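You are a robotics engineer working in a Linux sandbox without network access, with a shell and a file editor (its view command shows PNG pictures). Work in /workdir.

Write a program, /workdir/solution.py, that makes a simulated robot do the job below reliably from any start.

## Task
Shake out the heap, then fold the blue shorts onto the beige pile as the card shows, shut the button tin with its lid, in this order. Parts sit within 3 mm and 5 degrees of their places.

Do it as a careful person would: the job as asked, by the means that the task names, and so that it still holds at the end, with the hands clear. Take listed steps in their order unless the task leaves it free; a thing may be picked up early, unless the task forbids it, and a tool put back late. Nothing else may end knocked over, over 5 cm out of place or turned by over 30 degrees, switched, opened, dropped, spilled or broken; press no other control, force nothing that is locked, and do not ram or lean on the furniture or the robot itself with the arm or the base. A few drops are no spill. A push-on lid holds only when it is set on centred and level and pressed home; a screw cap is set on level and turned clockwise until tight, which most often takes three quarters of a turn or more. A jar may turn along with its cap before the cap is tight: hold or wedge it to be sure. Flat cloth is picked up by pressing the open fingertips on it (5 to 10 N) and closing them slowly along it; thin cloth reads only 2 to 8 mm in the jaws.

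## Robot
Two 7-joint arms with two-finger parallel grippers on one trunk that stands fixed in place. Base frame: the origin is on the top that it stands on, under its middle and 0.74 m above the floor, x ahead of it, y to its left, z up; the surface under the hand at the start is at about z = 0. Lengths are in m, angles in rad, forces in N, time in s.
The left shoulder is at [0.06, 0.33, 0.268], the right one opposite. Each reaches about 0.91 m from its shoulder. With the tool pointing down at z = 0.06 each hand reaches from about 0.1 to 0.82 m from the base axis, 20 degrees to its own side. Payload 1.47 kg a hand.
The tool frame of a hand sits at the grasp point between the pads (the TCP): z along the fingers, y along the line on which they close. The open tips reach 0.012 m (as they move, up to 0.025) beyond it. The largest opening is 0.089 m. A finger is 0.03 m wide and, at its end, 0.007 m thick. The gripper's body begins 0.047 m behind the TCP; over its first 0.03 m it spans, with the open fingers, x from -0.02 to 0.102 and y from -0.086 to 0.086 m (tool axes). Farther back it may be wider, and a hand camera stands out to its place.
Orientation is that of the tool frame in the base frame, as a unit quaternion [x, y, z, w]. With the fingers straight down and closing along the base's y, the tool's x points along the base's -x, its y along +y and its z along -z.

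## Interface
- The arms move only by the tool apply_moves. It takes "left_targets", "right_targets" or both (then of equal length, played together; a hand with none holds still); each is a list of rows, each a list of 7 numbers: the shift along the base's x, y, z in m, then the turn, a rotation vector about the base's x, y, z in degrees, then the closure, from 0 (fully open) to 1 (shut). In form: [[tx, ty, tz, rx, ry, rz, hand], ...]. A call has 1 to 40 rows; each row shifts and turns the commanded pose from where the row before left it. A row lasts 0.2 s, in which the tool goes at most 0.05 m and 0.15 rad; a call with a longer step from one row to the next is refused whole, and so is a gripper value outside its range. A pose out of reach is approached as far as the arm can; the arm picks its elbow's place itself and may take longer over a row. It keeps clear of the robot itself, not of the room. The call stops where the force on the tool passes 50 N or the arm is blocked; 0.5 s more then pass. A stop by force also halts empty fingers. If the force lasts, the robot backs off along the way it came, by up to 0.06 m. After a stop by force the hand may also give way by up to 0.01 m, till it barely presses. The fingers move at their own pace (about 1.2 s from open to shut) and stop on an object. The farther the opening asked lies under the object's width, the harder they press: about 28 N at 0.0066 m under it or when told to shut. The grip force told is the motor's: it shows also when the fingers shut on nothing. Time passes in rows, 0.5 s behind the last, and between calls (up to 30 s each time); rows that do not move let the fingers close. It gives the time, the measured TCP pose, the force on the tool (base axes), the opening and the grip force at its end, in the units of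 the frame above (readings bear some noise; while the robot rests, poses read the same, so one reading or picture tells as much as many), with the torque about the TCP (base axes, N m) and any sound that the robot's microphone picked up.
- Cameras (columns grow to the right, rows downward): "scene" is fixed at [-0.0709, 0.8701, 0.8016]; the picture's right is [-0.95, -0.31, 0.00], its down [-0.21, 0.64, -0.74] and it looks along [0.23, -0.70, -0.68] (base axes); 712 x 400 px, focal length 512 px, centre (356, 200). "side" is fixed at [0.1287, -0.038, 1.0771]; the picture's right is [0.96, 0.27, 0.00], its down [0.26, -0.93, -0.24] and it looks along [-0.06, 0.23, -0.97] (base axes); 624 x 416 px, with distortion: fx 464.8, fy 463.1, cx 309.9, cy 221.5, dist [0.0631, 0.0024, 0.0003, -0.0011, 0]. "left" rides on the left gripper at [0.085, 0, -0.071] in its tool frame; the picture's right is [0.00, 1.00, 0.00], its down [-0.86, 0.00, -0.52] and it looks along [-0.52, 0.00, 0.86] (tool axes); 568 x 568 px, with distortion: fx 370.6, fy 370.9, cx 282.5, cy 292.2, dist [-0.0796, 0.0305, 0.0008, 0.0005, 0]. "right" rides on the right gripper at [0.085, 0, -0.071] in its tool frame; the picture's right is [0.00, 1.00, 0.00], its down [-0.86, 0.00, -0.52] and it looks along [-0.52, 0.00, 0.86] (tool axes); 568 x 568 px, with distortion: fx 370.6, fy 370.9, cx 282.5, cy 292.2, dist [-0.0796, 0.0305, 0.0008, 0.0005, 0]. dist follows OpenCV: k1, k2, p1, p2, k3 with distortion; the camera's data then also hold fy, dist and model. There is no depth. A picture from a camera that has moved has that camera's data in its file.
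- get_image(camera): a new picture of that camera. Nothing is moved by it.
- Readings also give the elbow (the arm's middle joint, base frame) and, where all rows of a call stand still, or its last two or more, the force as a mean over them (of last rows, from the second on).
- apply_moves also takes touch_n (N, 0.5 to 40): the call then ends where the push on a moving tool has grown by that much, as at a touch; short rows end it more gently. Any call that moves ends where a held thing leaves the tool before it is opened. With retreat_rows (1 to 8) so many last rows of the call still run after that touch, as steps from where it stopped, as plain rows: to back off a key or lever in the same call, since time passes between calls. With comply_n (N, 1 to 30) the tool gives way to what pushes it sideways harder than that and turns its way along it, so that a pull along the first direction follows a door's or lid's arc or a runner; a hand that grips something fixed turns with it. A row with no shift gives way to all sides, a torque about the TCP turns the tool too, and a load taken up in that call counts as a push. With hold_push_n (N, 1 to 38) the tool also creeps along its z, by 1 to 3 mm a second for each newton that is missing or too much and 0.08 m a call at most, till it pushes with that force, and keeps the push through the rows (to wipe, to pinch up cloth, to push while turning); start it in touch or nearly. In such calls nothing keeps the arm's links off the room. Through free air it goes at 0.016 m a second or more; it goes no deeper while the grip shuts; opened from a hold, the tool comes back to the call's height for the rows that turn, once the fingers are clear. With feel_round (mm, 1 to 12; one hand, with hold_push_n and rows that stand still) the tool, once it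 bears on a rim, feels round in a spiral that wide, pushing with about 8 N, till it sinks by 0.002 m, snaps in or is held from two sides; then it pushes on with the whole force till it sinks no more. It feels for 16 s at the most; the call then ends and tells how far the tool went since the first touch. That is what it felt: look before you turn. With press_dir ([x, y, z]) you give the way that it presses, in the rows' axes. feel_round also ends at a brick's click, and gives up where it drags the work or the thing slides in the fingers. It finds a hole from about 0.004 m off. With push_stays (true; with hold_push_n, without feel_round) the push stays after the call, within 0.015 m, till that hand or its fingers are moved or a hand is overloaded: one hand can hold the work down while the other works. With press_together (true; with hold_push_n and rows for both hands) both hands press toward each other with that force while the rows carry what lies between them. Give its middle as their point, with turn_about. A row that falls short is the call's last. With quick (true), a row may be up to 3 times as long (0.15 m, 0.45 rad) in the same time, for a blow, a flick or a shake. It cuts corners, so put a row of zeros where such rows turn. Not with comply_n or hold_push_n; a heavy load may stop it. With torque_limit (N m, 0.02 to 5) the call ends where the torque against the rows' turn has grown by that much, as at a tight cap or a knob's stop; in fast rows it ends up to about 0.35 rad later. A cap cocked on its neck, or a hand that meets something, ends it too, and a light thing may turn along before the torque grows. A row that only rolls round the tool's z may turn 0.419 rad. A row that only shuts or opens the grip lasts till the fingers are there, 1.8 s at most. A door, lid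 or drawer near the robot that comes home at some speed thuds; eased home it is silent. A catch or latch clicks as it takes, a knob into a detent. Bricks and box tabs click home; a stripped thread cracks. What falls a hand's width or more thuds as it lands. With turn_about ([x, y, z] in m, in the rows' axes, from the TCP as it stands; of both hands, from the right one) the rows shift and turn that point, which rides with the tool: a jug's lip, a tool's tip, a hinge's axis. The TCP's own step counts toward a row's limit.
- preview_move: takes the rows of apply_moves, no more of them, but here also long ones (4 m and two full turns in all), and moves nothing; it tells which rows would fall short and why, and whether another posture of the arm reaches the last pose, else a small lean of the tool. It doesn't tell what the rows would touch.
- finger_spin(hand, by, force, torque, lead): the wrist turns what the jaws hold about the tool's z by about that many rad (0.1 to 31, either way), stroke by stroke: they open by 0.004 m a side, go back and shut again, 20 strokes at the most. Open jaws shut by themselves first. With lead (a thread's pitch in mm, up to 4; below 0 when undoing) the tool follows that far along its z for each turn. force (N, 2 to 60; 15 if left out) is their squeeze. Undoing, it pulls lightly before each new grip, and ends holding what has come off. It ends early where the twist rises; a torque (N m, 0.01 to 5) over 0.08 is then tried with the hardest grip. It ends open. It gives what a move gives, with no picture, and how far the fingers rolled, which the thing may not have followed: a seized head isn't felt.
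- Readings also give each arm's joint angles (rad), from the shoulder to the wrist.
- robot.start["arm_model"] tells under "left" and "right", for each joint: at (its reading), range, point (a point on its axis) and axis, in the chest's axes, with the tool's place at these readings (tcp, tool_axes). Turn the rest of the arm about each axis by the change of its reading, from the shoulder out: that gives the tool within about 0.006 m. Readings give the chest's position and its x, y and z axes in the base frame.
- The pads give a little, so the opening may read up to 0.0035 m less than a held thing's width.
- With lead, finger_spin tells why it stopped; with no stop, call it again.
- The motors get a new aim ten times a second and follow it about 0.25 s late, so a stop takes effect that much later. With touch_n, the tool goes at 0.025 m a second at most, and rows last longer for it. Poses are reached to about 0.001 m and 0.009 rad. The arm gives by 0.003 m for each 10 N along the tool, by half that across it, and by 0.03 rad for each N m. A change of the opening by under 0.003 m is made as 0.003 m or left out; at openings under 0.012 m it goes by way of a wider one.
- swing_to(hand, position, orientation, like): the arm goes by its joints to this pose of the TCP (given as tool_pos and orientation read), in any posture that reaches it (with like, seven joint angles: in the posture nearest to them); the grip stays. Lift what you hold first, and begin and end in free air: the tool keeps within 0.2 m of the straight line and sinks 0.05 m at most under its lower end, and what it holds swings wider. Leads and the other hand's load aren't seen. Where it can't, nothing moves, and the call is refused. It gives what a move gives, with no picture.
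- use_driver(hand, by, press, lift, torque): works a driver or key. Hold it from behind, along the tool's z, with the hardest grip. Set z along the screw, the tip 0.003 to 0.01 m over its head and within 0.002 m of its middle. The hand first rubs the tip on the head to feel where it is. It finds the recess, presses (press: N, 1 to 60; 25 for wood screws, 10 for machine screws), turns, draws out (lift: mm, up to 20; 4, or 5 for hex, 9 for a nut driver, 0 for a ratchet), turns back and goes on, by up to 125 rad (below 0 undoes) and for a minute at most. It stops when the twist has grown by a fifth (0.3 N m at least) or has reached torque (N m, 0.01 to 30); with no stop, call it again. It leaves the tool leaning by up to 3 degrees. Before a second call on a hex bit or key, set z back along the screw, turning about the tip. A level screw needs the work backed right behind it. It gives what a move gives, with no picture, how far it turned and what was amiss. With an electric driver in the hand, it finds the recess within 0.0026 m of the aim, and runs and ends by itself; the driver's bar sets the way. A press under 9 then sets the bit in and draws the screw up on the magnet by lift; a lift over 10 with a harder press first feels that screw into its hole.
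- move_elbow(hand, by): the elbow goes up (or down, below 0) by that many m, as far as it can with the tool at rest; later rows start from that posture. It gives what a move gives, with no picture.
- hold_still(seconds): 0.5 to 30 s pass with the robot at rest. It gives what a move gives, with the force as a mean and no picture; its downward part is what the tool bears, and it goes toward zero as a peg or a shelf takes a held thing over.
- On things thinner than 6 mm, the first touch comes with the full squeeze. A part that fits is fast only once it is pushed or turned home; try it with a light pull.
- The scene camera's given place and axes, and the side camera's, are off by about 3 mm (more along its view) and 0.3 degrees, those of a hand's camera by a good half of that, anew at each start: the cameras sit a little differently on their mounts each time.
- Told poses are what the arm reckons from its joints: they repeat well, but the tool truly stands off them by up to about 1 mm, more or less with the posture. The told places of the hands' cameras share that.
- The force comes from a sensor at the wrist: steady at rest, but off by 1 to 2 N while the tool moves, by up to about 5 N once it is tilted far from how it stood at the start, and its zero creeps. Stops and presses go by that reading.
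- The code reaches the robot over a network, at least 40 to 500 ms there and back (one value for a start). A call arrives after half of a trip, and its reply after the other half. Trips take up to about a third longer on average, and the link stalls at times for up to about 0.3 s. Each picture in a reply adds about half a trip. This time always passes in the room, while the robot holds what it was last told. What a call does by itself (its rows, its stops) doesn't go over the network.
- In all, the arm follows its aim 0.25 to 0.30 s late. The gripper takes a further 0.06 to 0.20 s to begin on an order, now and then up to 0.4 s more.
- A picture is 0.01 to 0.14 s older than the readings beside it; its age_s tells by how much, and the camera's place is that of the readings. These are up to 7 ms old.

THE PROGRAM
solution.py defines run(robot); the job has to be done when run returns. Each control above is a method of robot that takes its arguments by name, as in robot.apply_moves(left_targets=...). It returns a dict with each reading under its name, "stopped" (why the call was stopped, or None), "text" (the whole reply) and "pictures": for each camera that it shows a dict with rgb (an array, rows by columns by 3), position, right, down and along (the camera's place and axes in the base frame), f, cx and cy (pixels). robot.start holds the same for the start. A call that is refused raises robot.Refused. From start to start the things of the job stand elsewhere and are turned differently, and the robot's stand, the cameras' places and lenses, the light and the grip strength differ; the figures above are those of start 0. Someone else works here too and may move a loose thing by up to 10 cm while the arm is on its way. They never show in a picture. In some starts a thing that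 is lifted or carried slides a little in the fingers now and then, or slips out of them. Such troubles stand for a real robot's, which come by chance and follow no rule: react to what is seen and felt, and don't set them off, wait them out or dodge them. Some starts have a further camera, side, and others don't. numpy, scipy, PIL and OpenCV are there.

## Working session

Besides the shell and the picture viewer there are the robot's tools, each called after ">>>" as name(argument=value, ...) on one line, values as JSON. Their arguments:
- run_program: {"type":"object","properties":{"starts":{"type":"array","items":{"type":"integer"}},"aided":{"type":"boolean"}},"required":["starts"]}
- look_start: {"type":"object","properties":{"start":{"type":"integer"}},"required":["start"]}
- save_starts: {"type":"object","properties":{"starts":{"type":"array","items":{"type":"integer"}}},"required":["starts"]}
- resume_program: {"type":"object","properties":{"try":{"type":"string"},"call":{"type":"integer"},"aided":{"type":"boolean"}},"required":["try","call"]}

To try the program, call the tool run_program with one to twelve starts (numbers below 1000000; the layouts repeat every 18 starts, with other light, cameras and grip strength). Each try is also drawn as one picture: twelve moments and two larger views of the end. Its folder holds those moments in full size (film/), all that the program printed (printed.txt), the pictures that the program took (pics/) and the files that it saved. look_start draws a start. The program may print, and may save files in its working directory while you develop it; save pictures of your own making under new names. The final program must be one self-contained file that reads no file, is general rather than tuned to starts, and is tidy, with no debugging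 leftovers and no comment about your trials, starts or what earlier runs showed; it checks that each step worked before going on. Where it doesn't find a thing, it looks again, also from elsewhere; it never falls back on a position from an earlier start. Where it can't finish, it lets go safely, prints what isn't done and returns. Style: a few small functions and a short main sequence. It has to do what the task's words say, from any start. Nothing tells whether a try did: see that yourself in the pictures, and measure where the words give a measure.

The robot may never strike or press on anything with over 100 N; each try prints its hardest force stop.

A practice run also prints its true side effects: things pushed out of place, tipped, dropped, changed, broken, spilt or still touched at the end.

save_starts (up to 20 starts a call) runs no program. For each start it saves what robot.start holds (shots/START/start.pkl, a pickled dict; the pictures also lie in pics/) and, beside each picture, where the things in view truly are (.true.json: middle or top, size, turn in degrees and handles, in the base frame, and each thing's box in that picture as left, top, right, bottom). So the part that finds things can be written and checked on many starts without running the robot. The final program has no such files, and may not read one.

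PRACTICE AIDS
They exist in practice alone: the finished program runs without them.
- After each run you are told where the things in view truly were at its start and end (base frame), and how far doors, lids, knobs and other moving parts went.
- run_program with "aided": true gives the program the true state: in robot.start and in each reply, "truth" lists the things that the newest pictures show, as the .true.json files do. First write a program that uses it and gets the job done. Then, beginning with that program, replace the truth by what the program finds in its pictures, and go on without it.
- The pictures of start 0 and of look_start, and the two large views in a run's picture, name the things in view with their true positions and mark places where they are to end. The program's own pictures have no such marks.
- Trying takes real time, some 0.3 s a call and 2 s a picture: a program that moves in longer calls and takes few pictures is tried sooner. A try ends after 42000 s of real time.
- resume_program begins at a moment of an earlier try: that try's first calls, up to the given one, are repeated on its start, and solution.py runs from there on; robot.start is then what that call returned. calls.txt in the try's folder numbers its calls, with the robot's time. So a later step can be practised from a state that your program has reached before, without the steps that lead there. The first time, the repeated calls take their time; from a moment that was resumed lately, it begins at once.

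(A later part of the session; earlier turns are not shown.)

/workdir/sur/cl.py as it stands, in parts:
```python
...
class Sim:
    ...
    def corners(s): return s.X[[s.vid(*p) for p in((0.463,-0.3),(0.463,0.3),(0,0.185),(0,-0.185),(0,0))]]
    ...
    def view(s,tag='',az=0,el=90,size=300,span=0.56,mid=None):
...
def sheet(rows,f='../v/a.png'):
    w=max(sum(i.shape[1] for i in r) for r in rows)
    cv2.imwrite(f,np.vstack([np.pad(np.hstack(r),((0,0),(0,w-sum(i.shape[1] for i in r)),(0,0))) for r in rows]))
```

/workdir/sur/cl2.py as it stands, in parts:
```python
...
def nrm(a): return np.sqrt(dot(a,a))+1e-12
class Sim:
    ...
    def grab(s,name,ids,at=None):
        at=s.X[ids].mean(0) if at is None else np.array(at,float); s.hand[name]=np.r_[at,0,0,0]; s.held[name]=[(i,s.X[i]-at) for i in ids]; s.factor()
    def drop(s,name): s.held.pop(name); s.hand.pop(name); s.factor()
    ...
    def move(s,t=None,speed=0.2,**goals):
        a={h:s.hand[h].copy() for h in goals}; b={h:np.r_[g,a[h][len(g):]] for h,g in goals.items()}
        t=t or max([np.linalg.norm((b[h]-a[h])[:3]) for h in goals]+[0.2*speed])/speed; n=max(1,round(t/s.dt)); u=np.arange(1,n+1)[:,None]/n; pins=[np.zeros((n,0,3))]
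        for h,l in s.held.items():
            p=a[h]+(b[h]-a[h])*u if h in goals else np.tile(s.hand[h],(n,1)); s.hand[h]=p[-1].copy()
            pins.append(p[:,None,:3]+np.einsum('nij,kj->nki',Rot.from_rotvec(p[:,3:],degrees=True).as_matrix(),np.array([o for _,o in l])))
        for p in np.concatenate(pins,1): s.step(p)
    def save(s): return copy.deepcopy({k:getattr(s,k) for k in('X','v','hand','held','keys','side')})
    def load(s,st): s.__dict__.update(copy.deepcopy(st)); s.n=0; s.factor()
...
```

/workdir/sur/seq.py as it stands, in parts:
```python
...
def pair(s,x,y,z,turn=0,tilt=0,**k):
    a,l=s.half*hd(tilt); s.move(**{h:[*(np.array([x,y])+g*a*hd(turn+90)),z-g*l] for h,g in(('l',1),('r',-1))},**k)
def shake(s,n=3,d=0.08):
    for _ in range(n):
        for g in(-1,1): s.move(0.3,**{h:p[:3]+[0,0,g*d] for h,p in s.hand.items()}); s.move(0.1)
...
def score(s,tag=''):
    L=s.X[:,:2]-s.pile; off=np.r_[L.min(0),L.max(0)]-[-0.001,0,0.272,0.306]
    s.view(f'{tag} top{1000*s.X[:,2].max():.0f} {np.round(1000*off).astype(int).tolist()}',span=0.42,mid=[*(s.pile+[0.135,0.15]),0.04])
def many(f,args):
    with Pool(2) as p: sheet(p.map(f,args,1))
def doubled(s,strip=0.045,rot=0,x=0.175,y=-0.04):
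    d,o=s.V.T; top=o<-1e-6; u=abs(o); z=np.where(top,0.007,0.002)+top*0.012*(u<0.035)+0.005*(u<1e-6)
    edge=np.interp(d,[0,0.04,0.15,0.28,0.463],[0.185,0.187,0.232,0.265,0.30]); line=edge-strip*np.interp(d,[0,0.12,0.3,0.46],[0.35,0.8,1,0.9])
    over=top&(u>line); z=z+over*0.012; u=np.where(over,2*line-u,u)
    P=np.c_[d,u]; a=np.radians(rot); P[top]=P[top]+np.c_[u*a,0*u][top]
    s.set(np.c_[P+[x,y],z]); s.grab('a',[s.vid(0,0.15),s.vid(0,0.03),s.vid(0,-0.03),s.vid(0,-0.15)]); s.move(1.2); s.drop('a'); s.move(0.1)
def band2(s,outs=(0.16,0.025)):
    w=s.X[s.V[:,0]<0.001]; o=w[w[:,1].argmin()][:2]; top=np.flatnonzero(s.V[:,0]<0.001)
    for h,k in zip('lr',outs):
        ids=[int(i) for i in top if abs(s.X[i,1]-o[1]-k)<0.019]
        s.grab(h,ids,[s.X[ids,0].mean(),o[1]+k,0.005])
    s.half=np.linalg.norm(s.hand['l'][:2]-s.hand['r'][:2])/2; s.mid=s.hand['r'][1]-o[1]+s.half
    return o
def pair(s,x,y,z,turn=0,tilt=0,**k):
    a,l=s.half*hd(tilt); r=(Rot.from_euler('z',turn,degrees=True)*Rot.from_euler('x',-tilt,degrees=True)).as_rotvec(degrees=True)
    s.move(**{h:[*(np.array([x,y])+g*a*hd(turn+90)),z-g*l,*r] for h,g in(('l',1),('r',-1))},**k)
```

View /workdir/v/a.png

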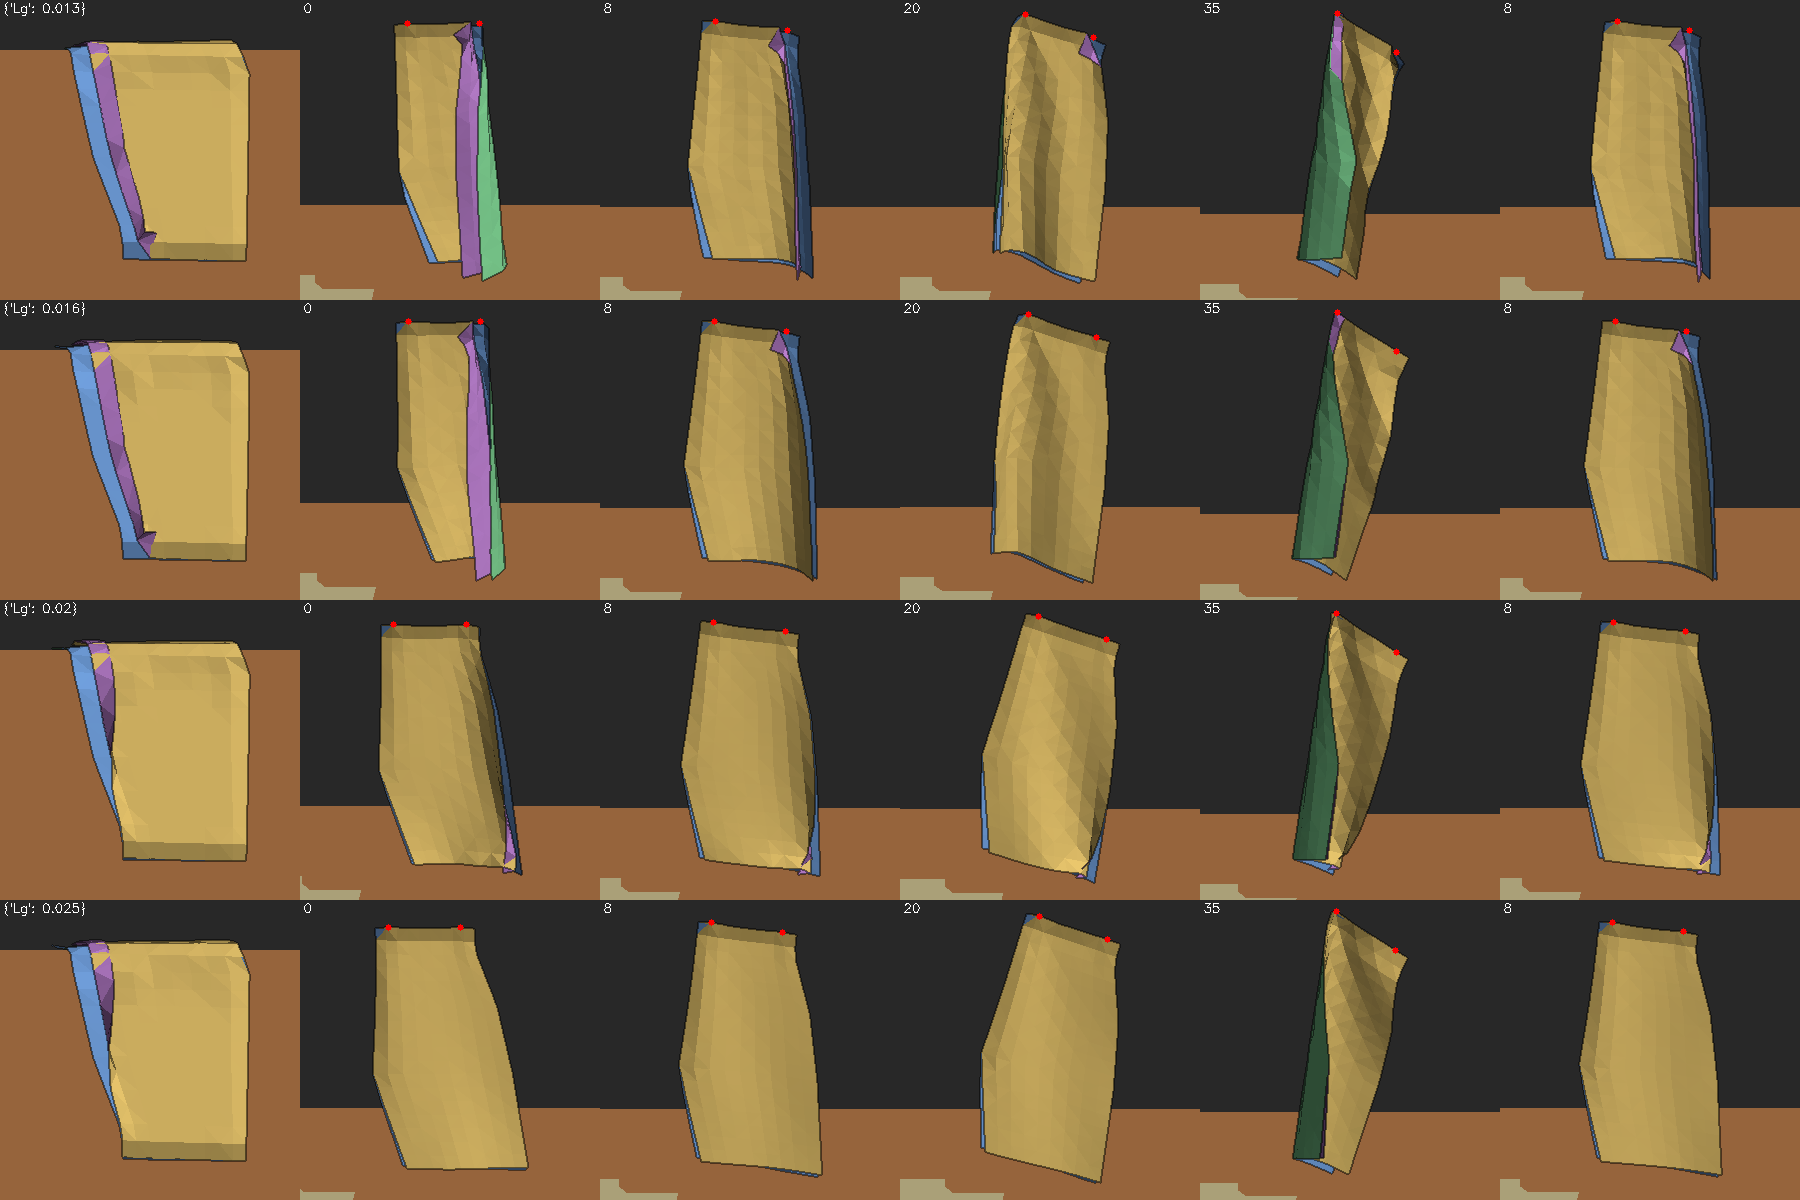

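```bash
cd /workdir/sur && cat >> seq.py <<'E'
def hung(k,tilt=15):
    s=Sim(**k); doubled(s); o=band2(s)
    pair(s,o[0]+0.1,o[1]+s.mid,0.22,0,tilt/2,speed=0.3); pair(s,0.36,-0.1,0.6,0,tilt+4,speed=0.3); shake(s,2); pair(s,0.36,-0.1,0.6,0,tilt,t=0.5); return s
def path(s,pts,speed=0.13):
    for p in pts: pair(s,*(s.pile+[p[0],s.mid+p[1]]),0.04+p[2],p[3],p[4],**(dict(t=p[5]) if len(p)>5 else dict(speed=speed)))
def end(s,tag=''):
    s.drop('l'); s.drop('r'); s.move(0.8); score(s,tag)
E
cat > t5.py <<'E'
from seq import *
def f(k):
    s=hung(k); path(s,[(0.0,0.10,0.52,-15,15,2.0)]); s.move(1.5); st=s.save()
    for n,pts in enumerate([
      [(0.03,0.10,0.46,-15,15),(0.14,0.07,0.40,-15,15),(0.35,0.0,0.235,0,0)],
      [(0.03,0.10,0.46,-15,15),(0.14,0.07,0.40,-15,15),(0.39,0.0,0.20,-15,10)],
      [(0.03,0.10,0.46,-15,15),(0.14,0.07,0.41,-10,8),(0.41,0.0,0.19,0,0)]]):
        s.load(st); path(s,pts); s.move(0.5); s.view('legs',-20,40); path(s,[(0.25,0,0.235,0,0),(0.06,0,0.07,0,0),(0.005,0,0.022,0,0)]); end(s,str(n))
    return s.shots
many(f,[dict(Lg=l) for l in(0.014,0.017,0.02,0.025)])
E
export OMP_NUM_THREADS=1 OPENBLAS_NUM_THREADS=1; time python3 t5.py
```

```text
real	1m13.942s
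user	2m25.432s
sys	0m0.138s
```

View /workdir/v/a.png

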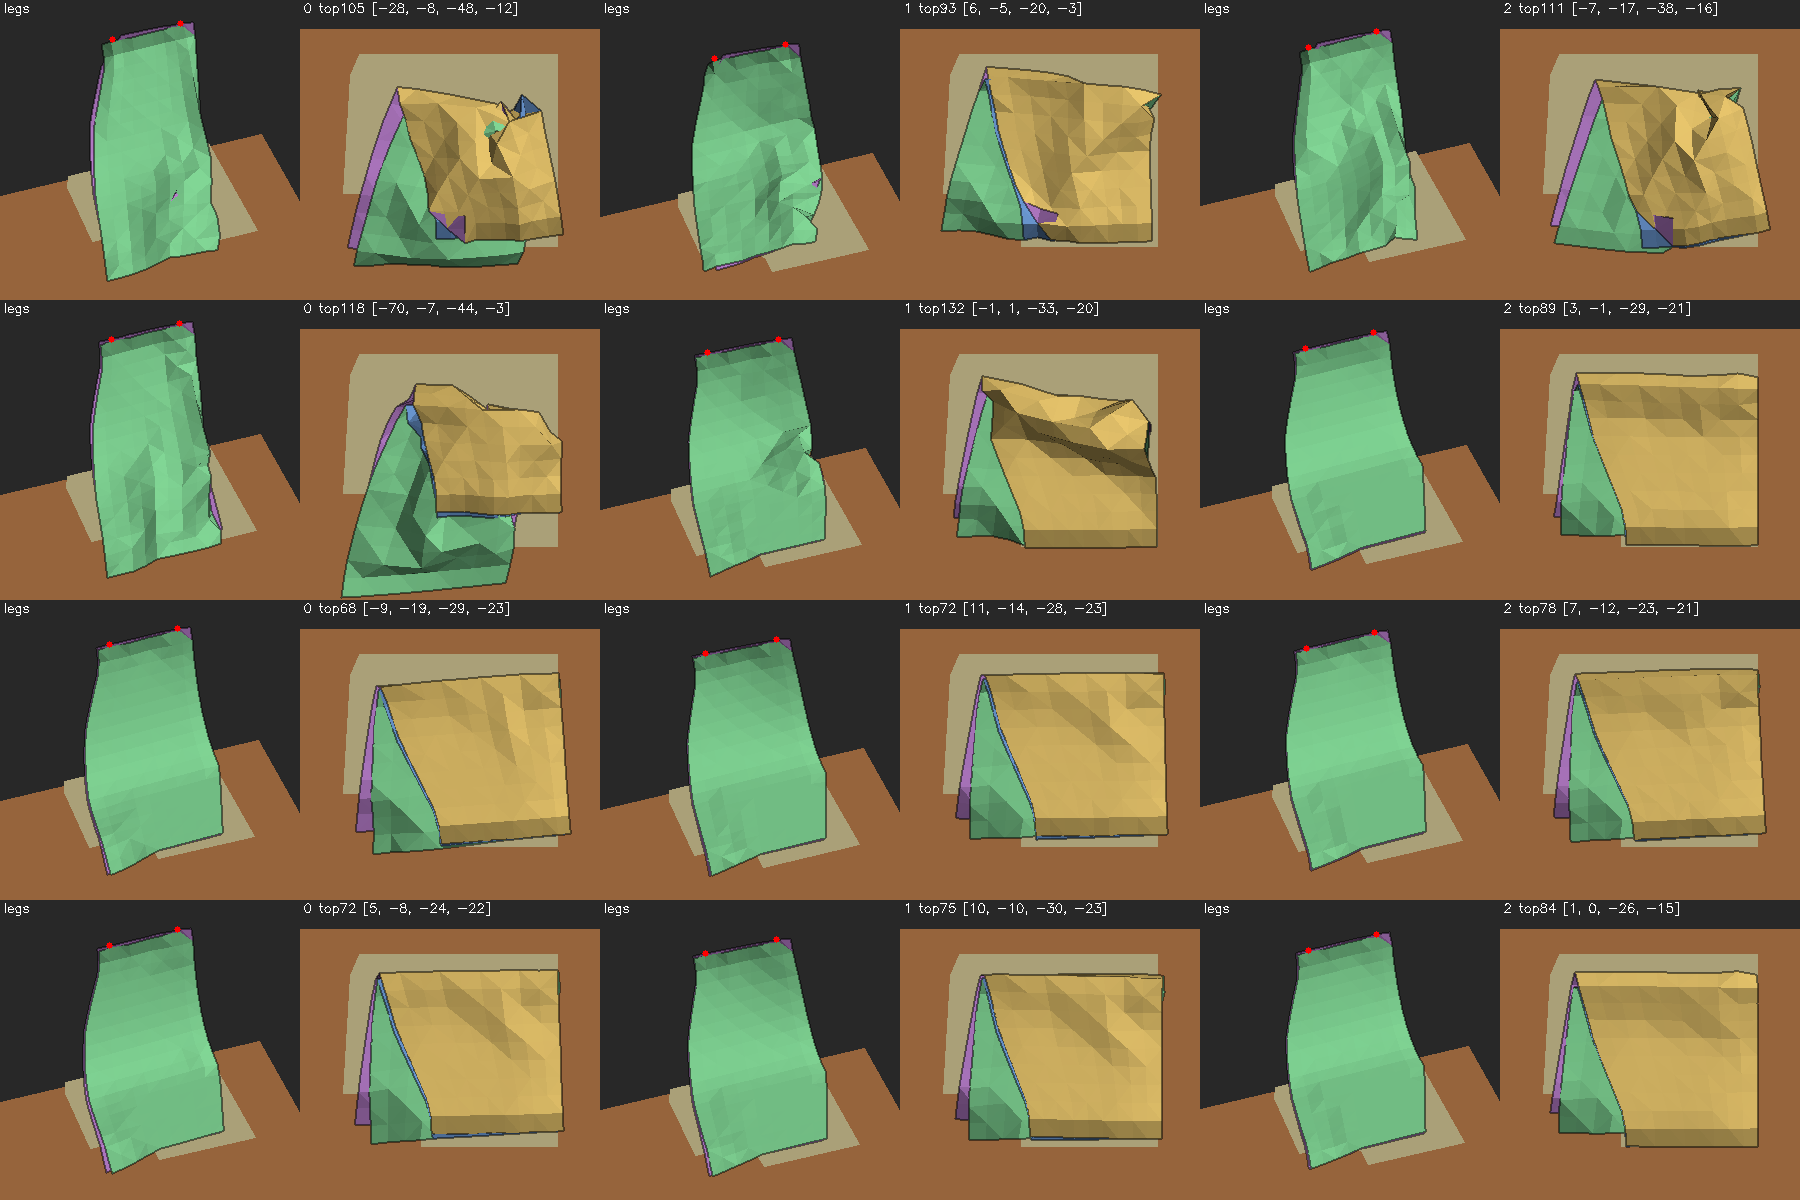

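```bash
cd /workdir && sed -n '/^def doubled_shorts/,/^def regain/p' old/main019.py; grep -n "^GRIPS\|^P = " -A6 old/main019.py | head -24; for r in 018 019; do for d in runs/${r}_start*; do grep -E "^(HELD|MISSED)|scooped|^0\.[0-9]+ \{" $d/log.txt | sed -E 's/ TRUE.*//' | cut -c1-170 | tr '\n' ' ' | sed "s|^|$d |"; echo; done; done | grep -E "HELD|MISSED" | sed -E "s/'//g" | cut -c1-330
```

```text
def doubled_shorts(cloth):
    """Frame of the doubled shorts, with the origin at the waist end of their fold."""
    points = GRID[cloth]
    corner = points[np.argmax(points @ [-1, -1])]
    rough = Frame(corner, 0).local(points)
    downs = np.arange(0.04, 0.23, 0.02)
    slope, offset = np.polyfit(downs, [edge_at(rough, down, -1) for down in downs], 1)
    shorts = Frame(corner + [0, offset], np.degrees(np.arctan(slope)))
    local = shorts.local(points)
    shorts = Frame(shorts.at(np.percentile(local[(local[:, 1] > 0.02) & (local[:, 1] < 0.17), 0], 1), 0), shorts.angle)
    fit = overlap(cloth, shorts, HALF, 0.26)
    note("doubled", cloth=cloth, frame=shorts, fit=fit)
    if fit < 0.75:
        raise Trouble("the legs do not lie on each other")
    return shorts


def take_fold_line(arms, pile, shorts, local):
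    """Pinch both ends of the fold line, and look under the left one whether the lower leg came along."""
    for more in (0.0, 0.01, 0.02):
        gaps = {"left": P["gap"] + more / 2, "right": 0.05}
        downs = {"left": P["fold"] + P["skew"], "right": P["fold"]}
        edges = {h: edge_at(local, downs[h], SIDE[h]) for h in HANDS}
        bites = {"left": P["bite"] + more, "right": 0.02}
        grips = {h: Grip(shorts.at(downs[h], edges[h] - SIDE[h] * bites[h]), shorts.angle + 90 * SIDE[h], gaps[h],
                         -P["lean"] * shorts.axes[1] * (h == "left")) for h in HANDS}
        pinch(arms, pile, {h: grips[h] for h in (["left"] if more else HANDS)}, thickness=0.01, force=P["force"])
        arms.carry(HANDS, {"left": dict(up=0.09)})
        under = [[*shorts.at(downs["left"] + d, edges["left"] - o), 0.003] for d in (-0.01, 0, 0.01) for o in (0.01, 0.02, 0.03)]
        pic = arms.picture("left")
        left_behind = sample(pic, blue(pic, -0.15), [under]).mean()
        note("scooped", arms=arms, at=grips["left"].at, left_behind=left_behind)
        if left_behind < 0.5:
            return grips
        arms.move({"left": dict(up=-0.08)}, {"left": dict(gap=gaps["left"])}, {"left": dict(up=0.08)})
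    raise Trouble("the lower leg does not come along")


def fold_onto_pile(arms, pile, y):
    """Lift the doubled shorts by their fold line and draw them out on the pile, waistband on top."""
    cloth = survey(arms, pile, y + 0.1)
    shorts = doubled_shorts(cloth)
    grips = take_fold_line(arms, pile, shorts, shorts.local(GRID[cloth]))
    spots = {h: shorts.local(g.at) - [g.gap / 2 - 0.005, 0] for h, g in grips.items()}

    def pair(frame, back, z, lean=0.0, wider=0.0, **more):
        return {**{h: tips_at(frame.at(spots[h][0] - back, spots[h][1] + wider * (h == "left")), z, -lean * frame.axes[0],
                              yaw=frame.angle + 90 * SIDE[h]) for h in HANDS}, **more}

    arms.carry(HANDS, pair(shorts, 0.03, 0.18), pair(shorts, 0.08, 0.38))
    before = arms.tcp("left")
    arms.carry(HANDS, pair(shorts, 0.08, 0.38, wider=0.05), touch_n=3)
    spots["left"][1] += (arms.tcp("left") - before)[:2] @ shorts.axes[1] - 0.006
    note("stretched", arms=arms, spots=spots)
    target, reach = Frame(pile.at(0, 0.005), pile.angle), np.mean([spot[0] for spot in spots.values()])

    def over(down, height, **more):
        return pair(target, reach - down, PILE_TOP + height, 30, **more)

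    arms.carry(HANDS, pair(shorts, 0.08, 0.38), *shake(HANDS, 2, 0.06), over(0.1, reach + 0.08, speed=0.05), {"rows": 2})
    note("over pile", arms=arms)
    arms.carry(HANDS, over(-0.015, reach + 0.03, rows=5), {"rows": 2}, over(0.03, reach - 0.035), over(reach - 0.04, 0.07, speed=0.03),
               over(reach, 0.028, speed=0.02), speed=0.05)
    note("on pile", arms=arms)
    arms.move({h: dict(gap=0.05) for h in HANDS}, over(reach + 0.005, 0.045, speed=0.02), over(reach + 0.03, 0.16))


def check_fold(arms, pile):
    """Look whether the shorts cover the pile to its edges and stick out nowhere."""
    arms.move({"right": overhead("right", *pile.at(0.15, 0.15), 0.55), "left": overhead("left", 0.36, 0.15)}, speed=0.08)
    pic = arms.picture("right")
    cloth = largest(ndimage.binary_opening(sample(pic, blue(pic, -0.05), plane(PILE_TOP + 0.01)) > 0.5, iterations=2))
    local = pile.local(GRID[cloth]) if cloth.any() else np.zeros((1, 2))
    off = np.array([local.min(0), local.max(0)]) - PILE_BOX
    fit = overlap(cloth, pile, FOLDED, 1)
    note("done", arms=arms, pile=pile, off=off, fit=fit)
    if P["redo"] and (max(abs(off).max(), abs(off[1] - off[0]).max()) > 0.022 or fit < 0.85):
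        raise Trouble("the shorts do not lie neatly on the pile")


def regain(arms, pile):
30:P = dict(yaws=(60, 0, 110, 30), spread=0.86, brush=0.03, hem=0.42, hem_out=0.026, bite=0.015, gap=0.07, lean=0, force=9, skew=0.016, fold=0.262, lid=False, cloth=True, redo=False)
31-
32-# Where and how the fingertips close on lying cloth.
33-Grip = namedtuple("Grip", "at yaw gap lean", defaults=(np.zeros(2),))
34-# Round things, with the mix of red, green and blue in which they stand out from what lies round them.
35-Disc = namedtuple("Disc", "name radius top mix least")
36-LID, TIN = Disc("lid", 0.0275, 0.025, (-1, 2, 0), 0.75), Disc("tin", 0.024, 0.036, (1, -2, 1), 0.38)
runs/018_start0 0.3567 {spread: (0.86,0.86),late: 0,first: False,lift1: 0.16,brush: 0.03,left: [S1,S4,X1],right: S1,hold: 50,swing: False,lid: False,cloth:  #77 scooped {right: S1,left: S1} at [0.459,0.255] w4.3 HELD S1 bottom H 0.09 top H 0.101 
runs/018_start1 0.355 {spread: (0.88,0.78),late: 1,first: True,lift1: 0.16,brush: 0.015,left: [S1,S2,X1],right: X0,hold: 50,swing: True,lid: False,cloth: Tr #79 scooped {right: X0,left: S1} at [0.46,0.138] w2.7 HELD S1 bottom H 0.113 top H 0.026 
runs/018_start11 0.3119 {spread: (0.8,0.9),late: 0,first: True,lift1: 0.16,brush: 0.015,left: [S2,S4,X1],right: S1,hold: 50,swing: True,lid: False,cloth: Tru #63 scooped {right: S1,left: S2} at [0.426,0.209] w4.5 HELD S2 bottom H 0.096 top H 0.063 
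runs/018_start17 0.3634 {spread: (0.86,0.86),late: 1,first: True,lift1: 0.16,brush: 0.03,left: [S3,S1,X1],right: S1,hold: 35,swing: True,lid: False,cloth: Tr #63 scooped {right: S1,left: S3} at [0.444,0.179] w4.0 HELD S3 bottom H 0.045 top H 0.094 
runs/018_start2 0.2665 {spread: (0.8,0.8),late: 0,first: True,lift1: 0.16,brush: 0.03,left: [S2,S1,X1],right: S1,hold: 35,swing: True,lid: False,cloth: True #115 scooped {right: S1,left: S2} at [0.43,0.174] w4.8 HELD S2 bottom H 0.111 top H 0.085 
runs/018_start4 0.3272 {spread: (0.88,0.78),late: 0,first: True,lift1: 0.16,brush: 0.03,left: [X2,S1,X1],right: X0,hold: 50,swing: True,lid: False,cloth: Tr #63 scooped {right: X0,left: X2} at [0.432,0.174] w3.2 MISSED X2 bottom H 0.006 top H 0.061 #70 scooped {right: X0,left: S1} at [0.416,0.146] w5.6 HELD S1 bottom H 0.034 top
runs/018_start8 0.2663 {spread: (0.8,0.8),late: 0,first: True,lift1: 0.16,brush: 0.03,left: [S1,S3,X1],right: S1,hold: 65,swing: True,lid: False,cloth: True #63 scooped {right: S1,left: S1} at [0.408,0.139] w4.0 MISSED S1 bottom H 0.03 top H 0.061 #70 scooped {right: S1,left: S3} at [0.407,0.144] w5.2 MISSED S3 bottom H 0.026 to
runs/018_start9 0.3189 {spread: (0.86,0.86),late: 1,first: True,lift1: 0.16,brush: 0.03,left: [X2,X1,S1],right: X0,hold: 50,swing: False,lid: False,cloth: T #63 scooped {right: X0,left: X2} at [0.453,0.172] w6.7 HELD X2 bottom H 0.077 top H 0.08 
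runs/019_start1 0.355 {yaws: (60,0,110,30),spread: 0.86,brush: 0.03,hem: 0.42,hem_out: 0.026,bite: 0.012,gap: 0.055,lean: 15,force: 8,skew: 0.028,fold: 0.262,lid: #82 scooped at [0.468,0.2] w4.4 10.9 behind 0.00 MISSED bottom H 0.029 top H 0.073 
runs/019_start10 0.3623 {yaws: (60,0,110,30),spread: 0.86,brush: 0.03,hem: 0.42,hem_out: 0.026,bite: 0.015,gap: 0.07,lean: 0,force: 9,skew: 0.016,fold: 0.262,lid:  #78 scooped at [0.438,0.203] w11.2 10.5 behind 0.00 MISSED bottom H 0.025 top H 0.069 
runs/019_start12 0.3151 {yaws: (0,60,110),spread: 0.86,brush: 0.03,hem: 0.42,hem_out: 0.026,bite: 0.015,gap: 0.07,lean: 0,force: 9,skew: 0.016,fold: 0.262,lid: Fal #96 scooped at [0.442,0.239] w6.5 9.2 behind 1.00 MISSED bottom H 0.017 top H 0.074 #102 scooped at [0.441,0.229] w8.3 4.1 behind 0.33 HELD bottom H 0.057 top H 0.072
runs/019_start15 0.2638 {yaws: (110,60,0),spread: 0.86,brush: 0.03,hem: 0.42,hem_out: 0.026,bite: 0.015,gap: 0.07,lean: 0,force: 9,skew: 0.016,fold: 0.262,lid: Fal #144 scooped at [0.429,0.207] w7.1 6.4 behind 0.44 MISSED bottom H 0.008 top H 0.072 
runs/019_start6 0.2741 {yaws: (60,0,110,30),spread: 0.86,brush: 0.03,hem: 0.42,hem_out: 0.012,bite: 0.015,gap: 0.07,lean: 0,force: 9,skew: 0.016,fold: 0.262,lid:  #134 scooped at [0.448,0.193] w4.4 3.9 behind 0.23 MISSED bottom H 0.02 top H 0.075 
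runs/019_start7 0.3533 {yaws: (60,0,110,30),spread: 0.86,brush: 0.03,hem: 0.42,hem_out: 0.026,bite: 0.015,gap: 0.07,lean: 0,force: 9,skew: 0.016,fold: 0.262,lid:  #82 scooped at [0.444,0.231] w7.6 5.7 behind 0.33 MISSED bottom H 0.019 top H 0.081 
runs/019_start9 0.3189 {yaws: (60,0,110,30),spread: 0.86,brush: 0.015,hem: 0.42,hem_out: 0.026,bite: 0.015,gap: 0.07,lean: 0,force: 9,skew: 0.028,fold: 0.258,lid: #82 scooped at [0.47,0.178] w9.0 6.7 behind 0.67 HELD bottom H 0.069 top H 0.094 #88 scooped at [0.469,0.168] w9.6 6.4 behind 0.00 MISSED bottom H 0.028 top H 0.06 
```

```bash
cd /workdir/sur && cat > t6.py <<'E'
from seq import *
def f(a):
    k,tilt=a; s=hung(k,tilt); path(s,[(0.0,0.10,0.52,-tilt,tilt,2.0)]); s.move(2.5); s.view(f'{k} {tilt} v{nrm(s.v).max():.2f}',-15,45)
    for p in [(0.02,0.10,0.46,-tilt,tilt),(0.09,0.08,0.43,-tilt,tilt),(0.16,0.06,0.40,-tilt,tilt),(0.27,0.03,0.32,-tilt*.7,tilt*.7),(0.39,0.0,0.22,0,0)]:
        path(s,[p]); s.view('',-50,25)
    return s.shots
many(f,[(dict(Lg=l),t) for l in(0.014,0.017) for t in(10,15)])
E
export OMP_NUM_THREADS=1 OPENBLAS_NUM_THREADS=1; time python3 t6.py
```

```text
real	0m27.076s
user	0m52.623s
sys	0m0.109s
```

View /workdir/v/a.png

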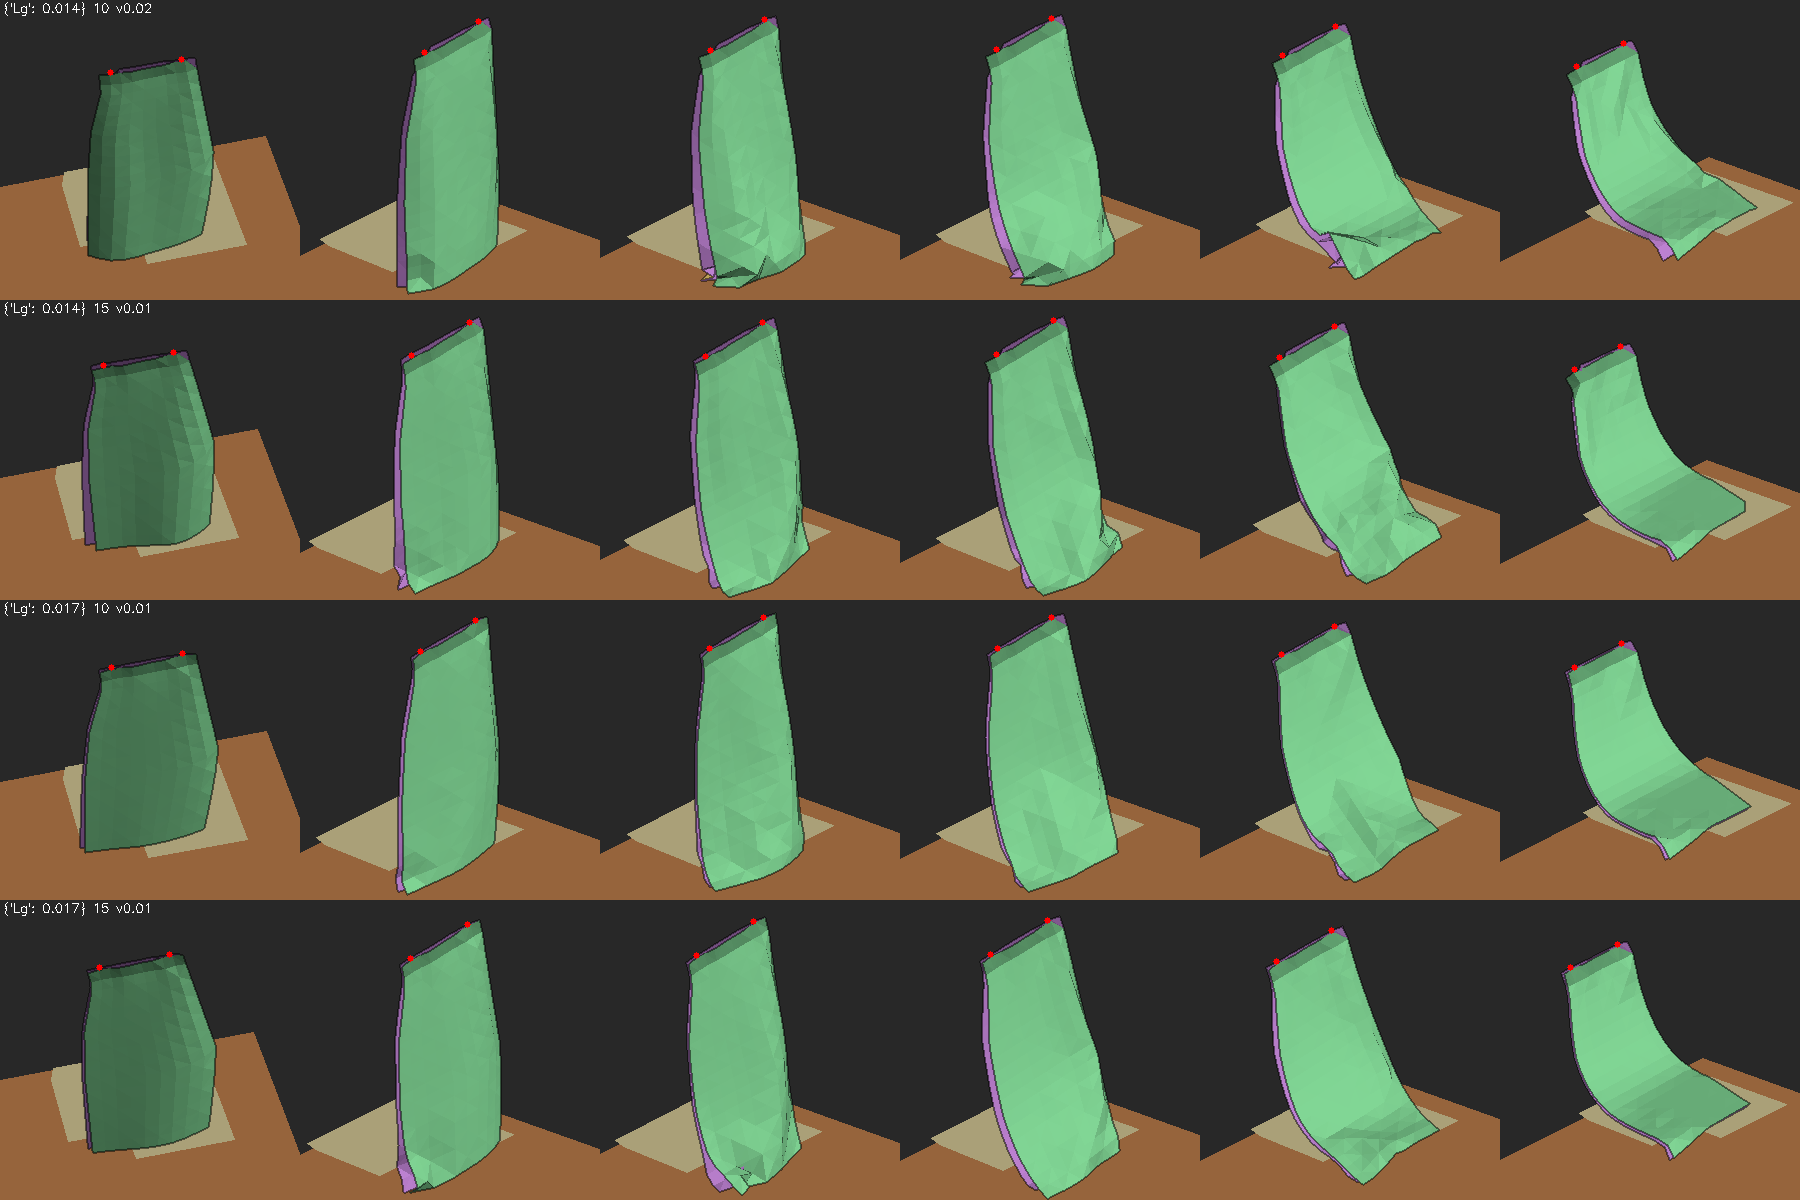

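```bash
cd /workdir && grep -n "^GRIPS" -A8 old/main018.py | cut -c1-250; sed -n '/^def edge_grip/,/^def fold_onto_pile/p' old/main018.py; sed -n '/^def pinch/,/^def take_heap/p' old/main018.py; grep -E "^  #(1[2-9]|2[0-2]) " runs/021_start10/log.txt | sed -E 's/ q\[[^]]*\]//g' | cut -c1-260
```

```text
30:GRIPS = dict(S1=dict(bite=0.04, gap=0.052, leans=(8, 25), force=7), S2=dict(bite=0.04, gap=0.055, leans=(15, 15), force=7),
31-             S3=dict(bite=0.035, gap=0.05, leans=(5, 10), force=10), S4=dict(bite=0.05, gap=0.065, leans=(8, 25), force=7),
32-             X0=dict(bite=0.02, gap=0.05, leans=(0, 0), force=7), X1=dict(bite=0.022, gap=0.08, leans=(0, 0), force=10),
33-             X2=dict(bite=0.012, gap=0.055, leans=(15, 15), force=8))
34-
35-# Fingertips close at a place; they start shifted from it and lean first one way, then another.
36-Grip = namedtuple("Grip", "at yaw gap shift leans", defaults=(np.zeros(2), np.zeros((2, 2))))
37-# Round things, with the mix of red, green and blue in which they stand out from what lies round them.
38-Disc = namedtuple("Disc", "name radius top mix least")
def edge_grip(shorts, local, hand, kind):
    g, inward = GRIPS[kind], -SIDE[hand] * shorts.axes[1]
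    scoop = kind[0] == "S"
    down = min(0.245 if scoop else 0.262, TABLE_EDGE - (0.01 if scoop else g["gap"] / 2) - max(shorts.at(0, 0)[0], shorts.at(0, 0.26)[0]))
    out = edge_at(local, down, SIDE[hand]) - SIDE[hand] * g["bite"]
    return Grip(shorts.at(down, out), shorts.angle + (0 if scoop else 90 * SIDE[hand]), g["gap"], -inward * g["gap"] / 2 * scoop,
                np.outer(g["leans"], inward))


def fold_onto_pile(arms, pile, y):
def pinch(arms, pile, grips, thickness=0.006, force=6):
    """Press the open fingertips on the cloth and close them along it."""
    floor = ground(pile)
    under = {h: floor[np.linalg.norm(GRID - g.at - g.shift, axis=2) < 0.025 + g.gap / 2] for h, g in grips.items()}
    z = {h: under[h].max() + thickness + 0.004 for h in grips}
    sink = max(z[h] - under[h].min() for h in grips)
    arms.move({**{h: tips_at(g.at + g.shift, z[h] + 0.08, g.leans[0], yaw=g.yaw, gap=g.gap) for h, g in grips.items()}, "speed": 0.08},
              {h: dict(up=-0.08) for h in grips})
    still = {h: {} for h in grips}
    arms.carry(grips, {**still, "rows": int(sink / 0.0032) + 1},
               {**{h: tips_at(g.at, z[h], g.leans[1], gap=0.0) for h, g in grips.items()}, "rows": 6}, still, hold_push_n=force)


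def take_heap(arms, pile):
  #12 t142.8 r1672 | r [0.186,-0.02,0.038] w55.3 F[0.4,-0.5,0.6]
  #13 t152.6 r2165 | r [0.187,-0.017,0.031] w8.0 F[-0.1,-1.6,9.8]
  #14 t155.0 r2236 | l [0.204,0.112,0.048] w39.9 F[0.2,0.0,0.1]
  #15 t156.6 r2273 | l [0.204,0.13,0.114] w39.9 F[0.5,-0.2,0.0]
  #18 t161.1 r2395 | l [0.198,0.119,0.032] w55.6 F[0.4,0.4,2.3]
  #19 t165.9 r2545 | l [0.2,0.117,0.032] w7.3 F[3.5,0.4,5.7]
  #20 t172.0 r2734 | l [0.356,-0.021,0.609] w6.6 F[0.6,-1.9,-1.0] | r [0.354,-0.172,0.63] w2.1 F[0.3,2.0,-1.4]
```

```bash
cd /workdir/sur && cat > bench.py <<'E'
from seq import *
import os
def params(n):
    r=np.random.default_rng(n)
    return dict(Lg=0.013+0.009*(n%12)/11,mu_c=r.uniform(0.3,0.75),air=r.uniform(0.3,2.5),h=[0.029,0.033][n%2],dt=0.003),r
def make(n):
    k,r=params(n); s=Sim(**k); doubled(s,r.uniform(0.03,0.055),r.uniform(-3,3)); 
    w=s.X[s.V[:,0]<0.001]; o=w[w[:,1].argmin()][:2]; top=np.flatnonzero(s.V[:,0]<0.001)
    for h,k in zip('lr',(0.16,0.025)):
        ids=[int(i) for i in top if abs(s.X[i,1]-o[1]-k)<0.019 and not(h=='r' and n%3==0 and s.V[i,1]>0)]
        s.grab(h,ids,[s.X[ids,0].mean(),o[1]+k,0.005])
    s.half,s.mid=0.0675,0.0925
    pair(s,o[0]+0.1,o[1]+s.mid,0.22,0,10,speed=0.3); pair(s,0.36,-0.1,0.6,0,20,speed=0.3); shake(s,2); pair(s,0.40,-0.36,0.56,-13,14,t=1.5); s.move(1.0)
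    return s.save()
def sim(n):
    s=Sim(**params(n)[0]); s.load(STATES[n]); s.half,s.mid=0.0675,0.0925; return s
def rows(s,pts):
    """rows of 0.2 s, smoothed like the arm"""
    a,b=s.hand['l'],s.hand['r']; d=(a-b)[:3]; m=(a+b)[:3]/2
    cur=np.array([m[0]-s.pile[0],m[1]-s.pile[1]-s.mid,m[2]-0.04,np.degrees(np.arctan2(-d[0],d[1])),np.degrees(np.arcsin(-d[2]/np.linalg.norm(d)))]); T=[cur]
    for p in pts:
        n=p[5]*4; T+=list(T[-1]+(np.array(p[:5])-T[-1])*np.arange(1,n+1)[:,None]/n)
    T=np.array([T[0]]*2+T+[T[-1]]*6); T=np.stack([np.convolve(c,np.ones(4)/4,'valid') for c in T.T],1)
    for p in T: path(s,[(*p,0.051)])
def rough(s):
    X=s.X; return X[(X[:,0]-s.pile[0]<0.235)][:,2].max()-0.04, X[:,2].max()-0.04
def trial(a):
    n,legs,back=a; s=sim(n); rows(s,legs)
    L=s.X[s.V[:,0]>0.33]; bump=L[:,2].max()-0.04; hem=s.corners()[:2,:2]-s.pile
    rows(s,back); s.drop('l'); s.drop('r'); s.move(0.6)
    L=s.X[:,:2]-s.pile; off=np.r_[L.min(0),L.max(0)]-[-0.001,0,0.272,0.306]; r=rough(s)
    s.view(f'{n} {1000*r[0]:.0f}/{1000*r[1]:.0f} {np.round(1000*off).astype(int).tolist()}',size=170,span=0.42,mid=[*(s.pile+[0.135,0.15]),0.04])
    return np.r_[r,off,hem.mean(0)],s.shots[-1]
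def bench(variants,ns=range(12)):
    out=[]
    with Pool(2) as p:
        for name,(legs,back) in variants.items():
            R=p.map(trial,[(n,legs,back) for n in ns],1); M=1000*np.array([r[0] for r in R]); out.append([r[1] for r in R])
            print(f'{name:10s} top',M[:,1].round().astype(int).tolist(),'off',np.median(M[:,2:6],0).round(),'sd',M[:,2:6].std(0).round(),'hem',np.median(M[:,6:],0).round(),flush=True)
    sheet(out)
if os.path.exists('states.pkl'): STATES=pickle.load(open('states.pkl','rb'))
if __name__=='__main__':
    with Pool(2) as p: pickle.dump(p.map(make,range(24),1),open('states.pkl','wb'))
E
cat > b1.py <<'E'
from bench import *
back=[(0.25,0,0.235,0,0,3),(0.06,0,0.07,0,0,9),(0.005,0,0.022,0,0,4)]
bench({
 'slow':([(0.07,0.10,0.51,-14,14,7),(0.07,0.10,0.51,-14,14,3),(0.08,0.10,0.46,-14,14,2),(0.15,0.08,0.43,-14,14,3),(0.22,0.06,0.39,-14,14,3),(0.35,0.01,0.27,-5,5,7),(0.35,0.0,0.22,0,0,2)],back),
 'fast':([(0.07,0.10,0.51,-14,14,7),(0.07,0.10,0.51,-14,14,3),(0.07,0.10,0.48,-14,14,1),(0.21,0.07,0.42,-14,14,1),(0.33,0.02,0.33,-10,10,1),(0.35,0.0,0.22,0,0,2)],back),
 'swing':([(0.25,0.10,0.51,-14,14,4),(0.25,0.10,0.51,-14,14,3),(0.07,0.10,0.50,-14,14,3),(0.09,0.10,0.46,-14,14,1),(0.14,0.08,0.425,-14,14,1),(0.22,0.06,0.38,-14,14,2),(0.35,0.01,0.27,-5,5,4),(0.35,0.0,0.22,0,0,2)],back),
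 'swing2':([(0.30,0.10,0.52,-14,14,4),(0.30,0.10,0.52,-14,14,3),(0.07,0.10,0.50,-14,14,2),(0.08,0.10,0.47,-14,14,1),(0.14,0.08,0.41,-14,14,1),(0.24,0.06,0.36,-14,14,1),(0.35,0.01,0.27,-5,5,3),(0.35,0.0,0.22,0,0,2)],back),
})
E
export OMP_NUM_THREADS=1 OPENBLAS_NUM_THREADS=1; time python3 bench.py; time python3 b1.py
```

```text
slow       top [80, 80, 74, 88, 70, 107, 61, 74, 48, 88, 58, 46] off [-2.  4. -7.  6.] sd [11. 12. 17. 28.] hem [115. 288.]
fast       top [49, 82, 74, 61, 91, 84, 69, 107, 48, 65, 39, 16] off [ 1.  0. 17.  5.] sd [ 9. 16. 19. 31.] hem [149. 277.]
swing      top [85, 85, 63, 89, 73, 86, 39, 79, 52, 95, 57, 36] off [  1.   5. -19.   8.] sd [13. 13. 20. 24.] hem [118. 290.]
swing2     top [68, 69, 44, 95, 66, 93, 36, 98, 37, 93, 51, 56] off [ -7.   1. -12.  19.] sd [10. 18. 12. 30.] hem [ 72. 293.]
real	0m45.158s
user	1m29.210s
sys	0m0.092s

real	2m10.998s
user	4m17.800s
sys	0m0.152s
```

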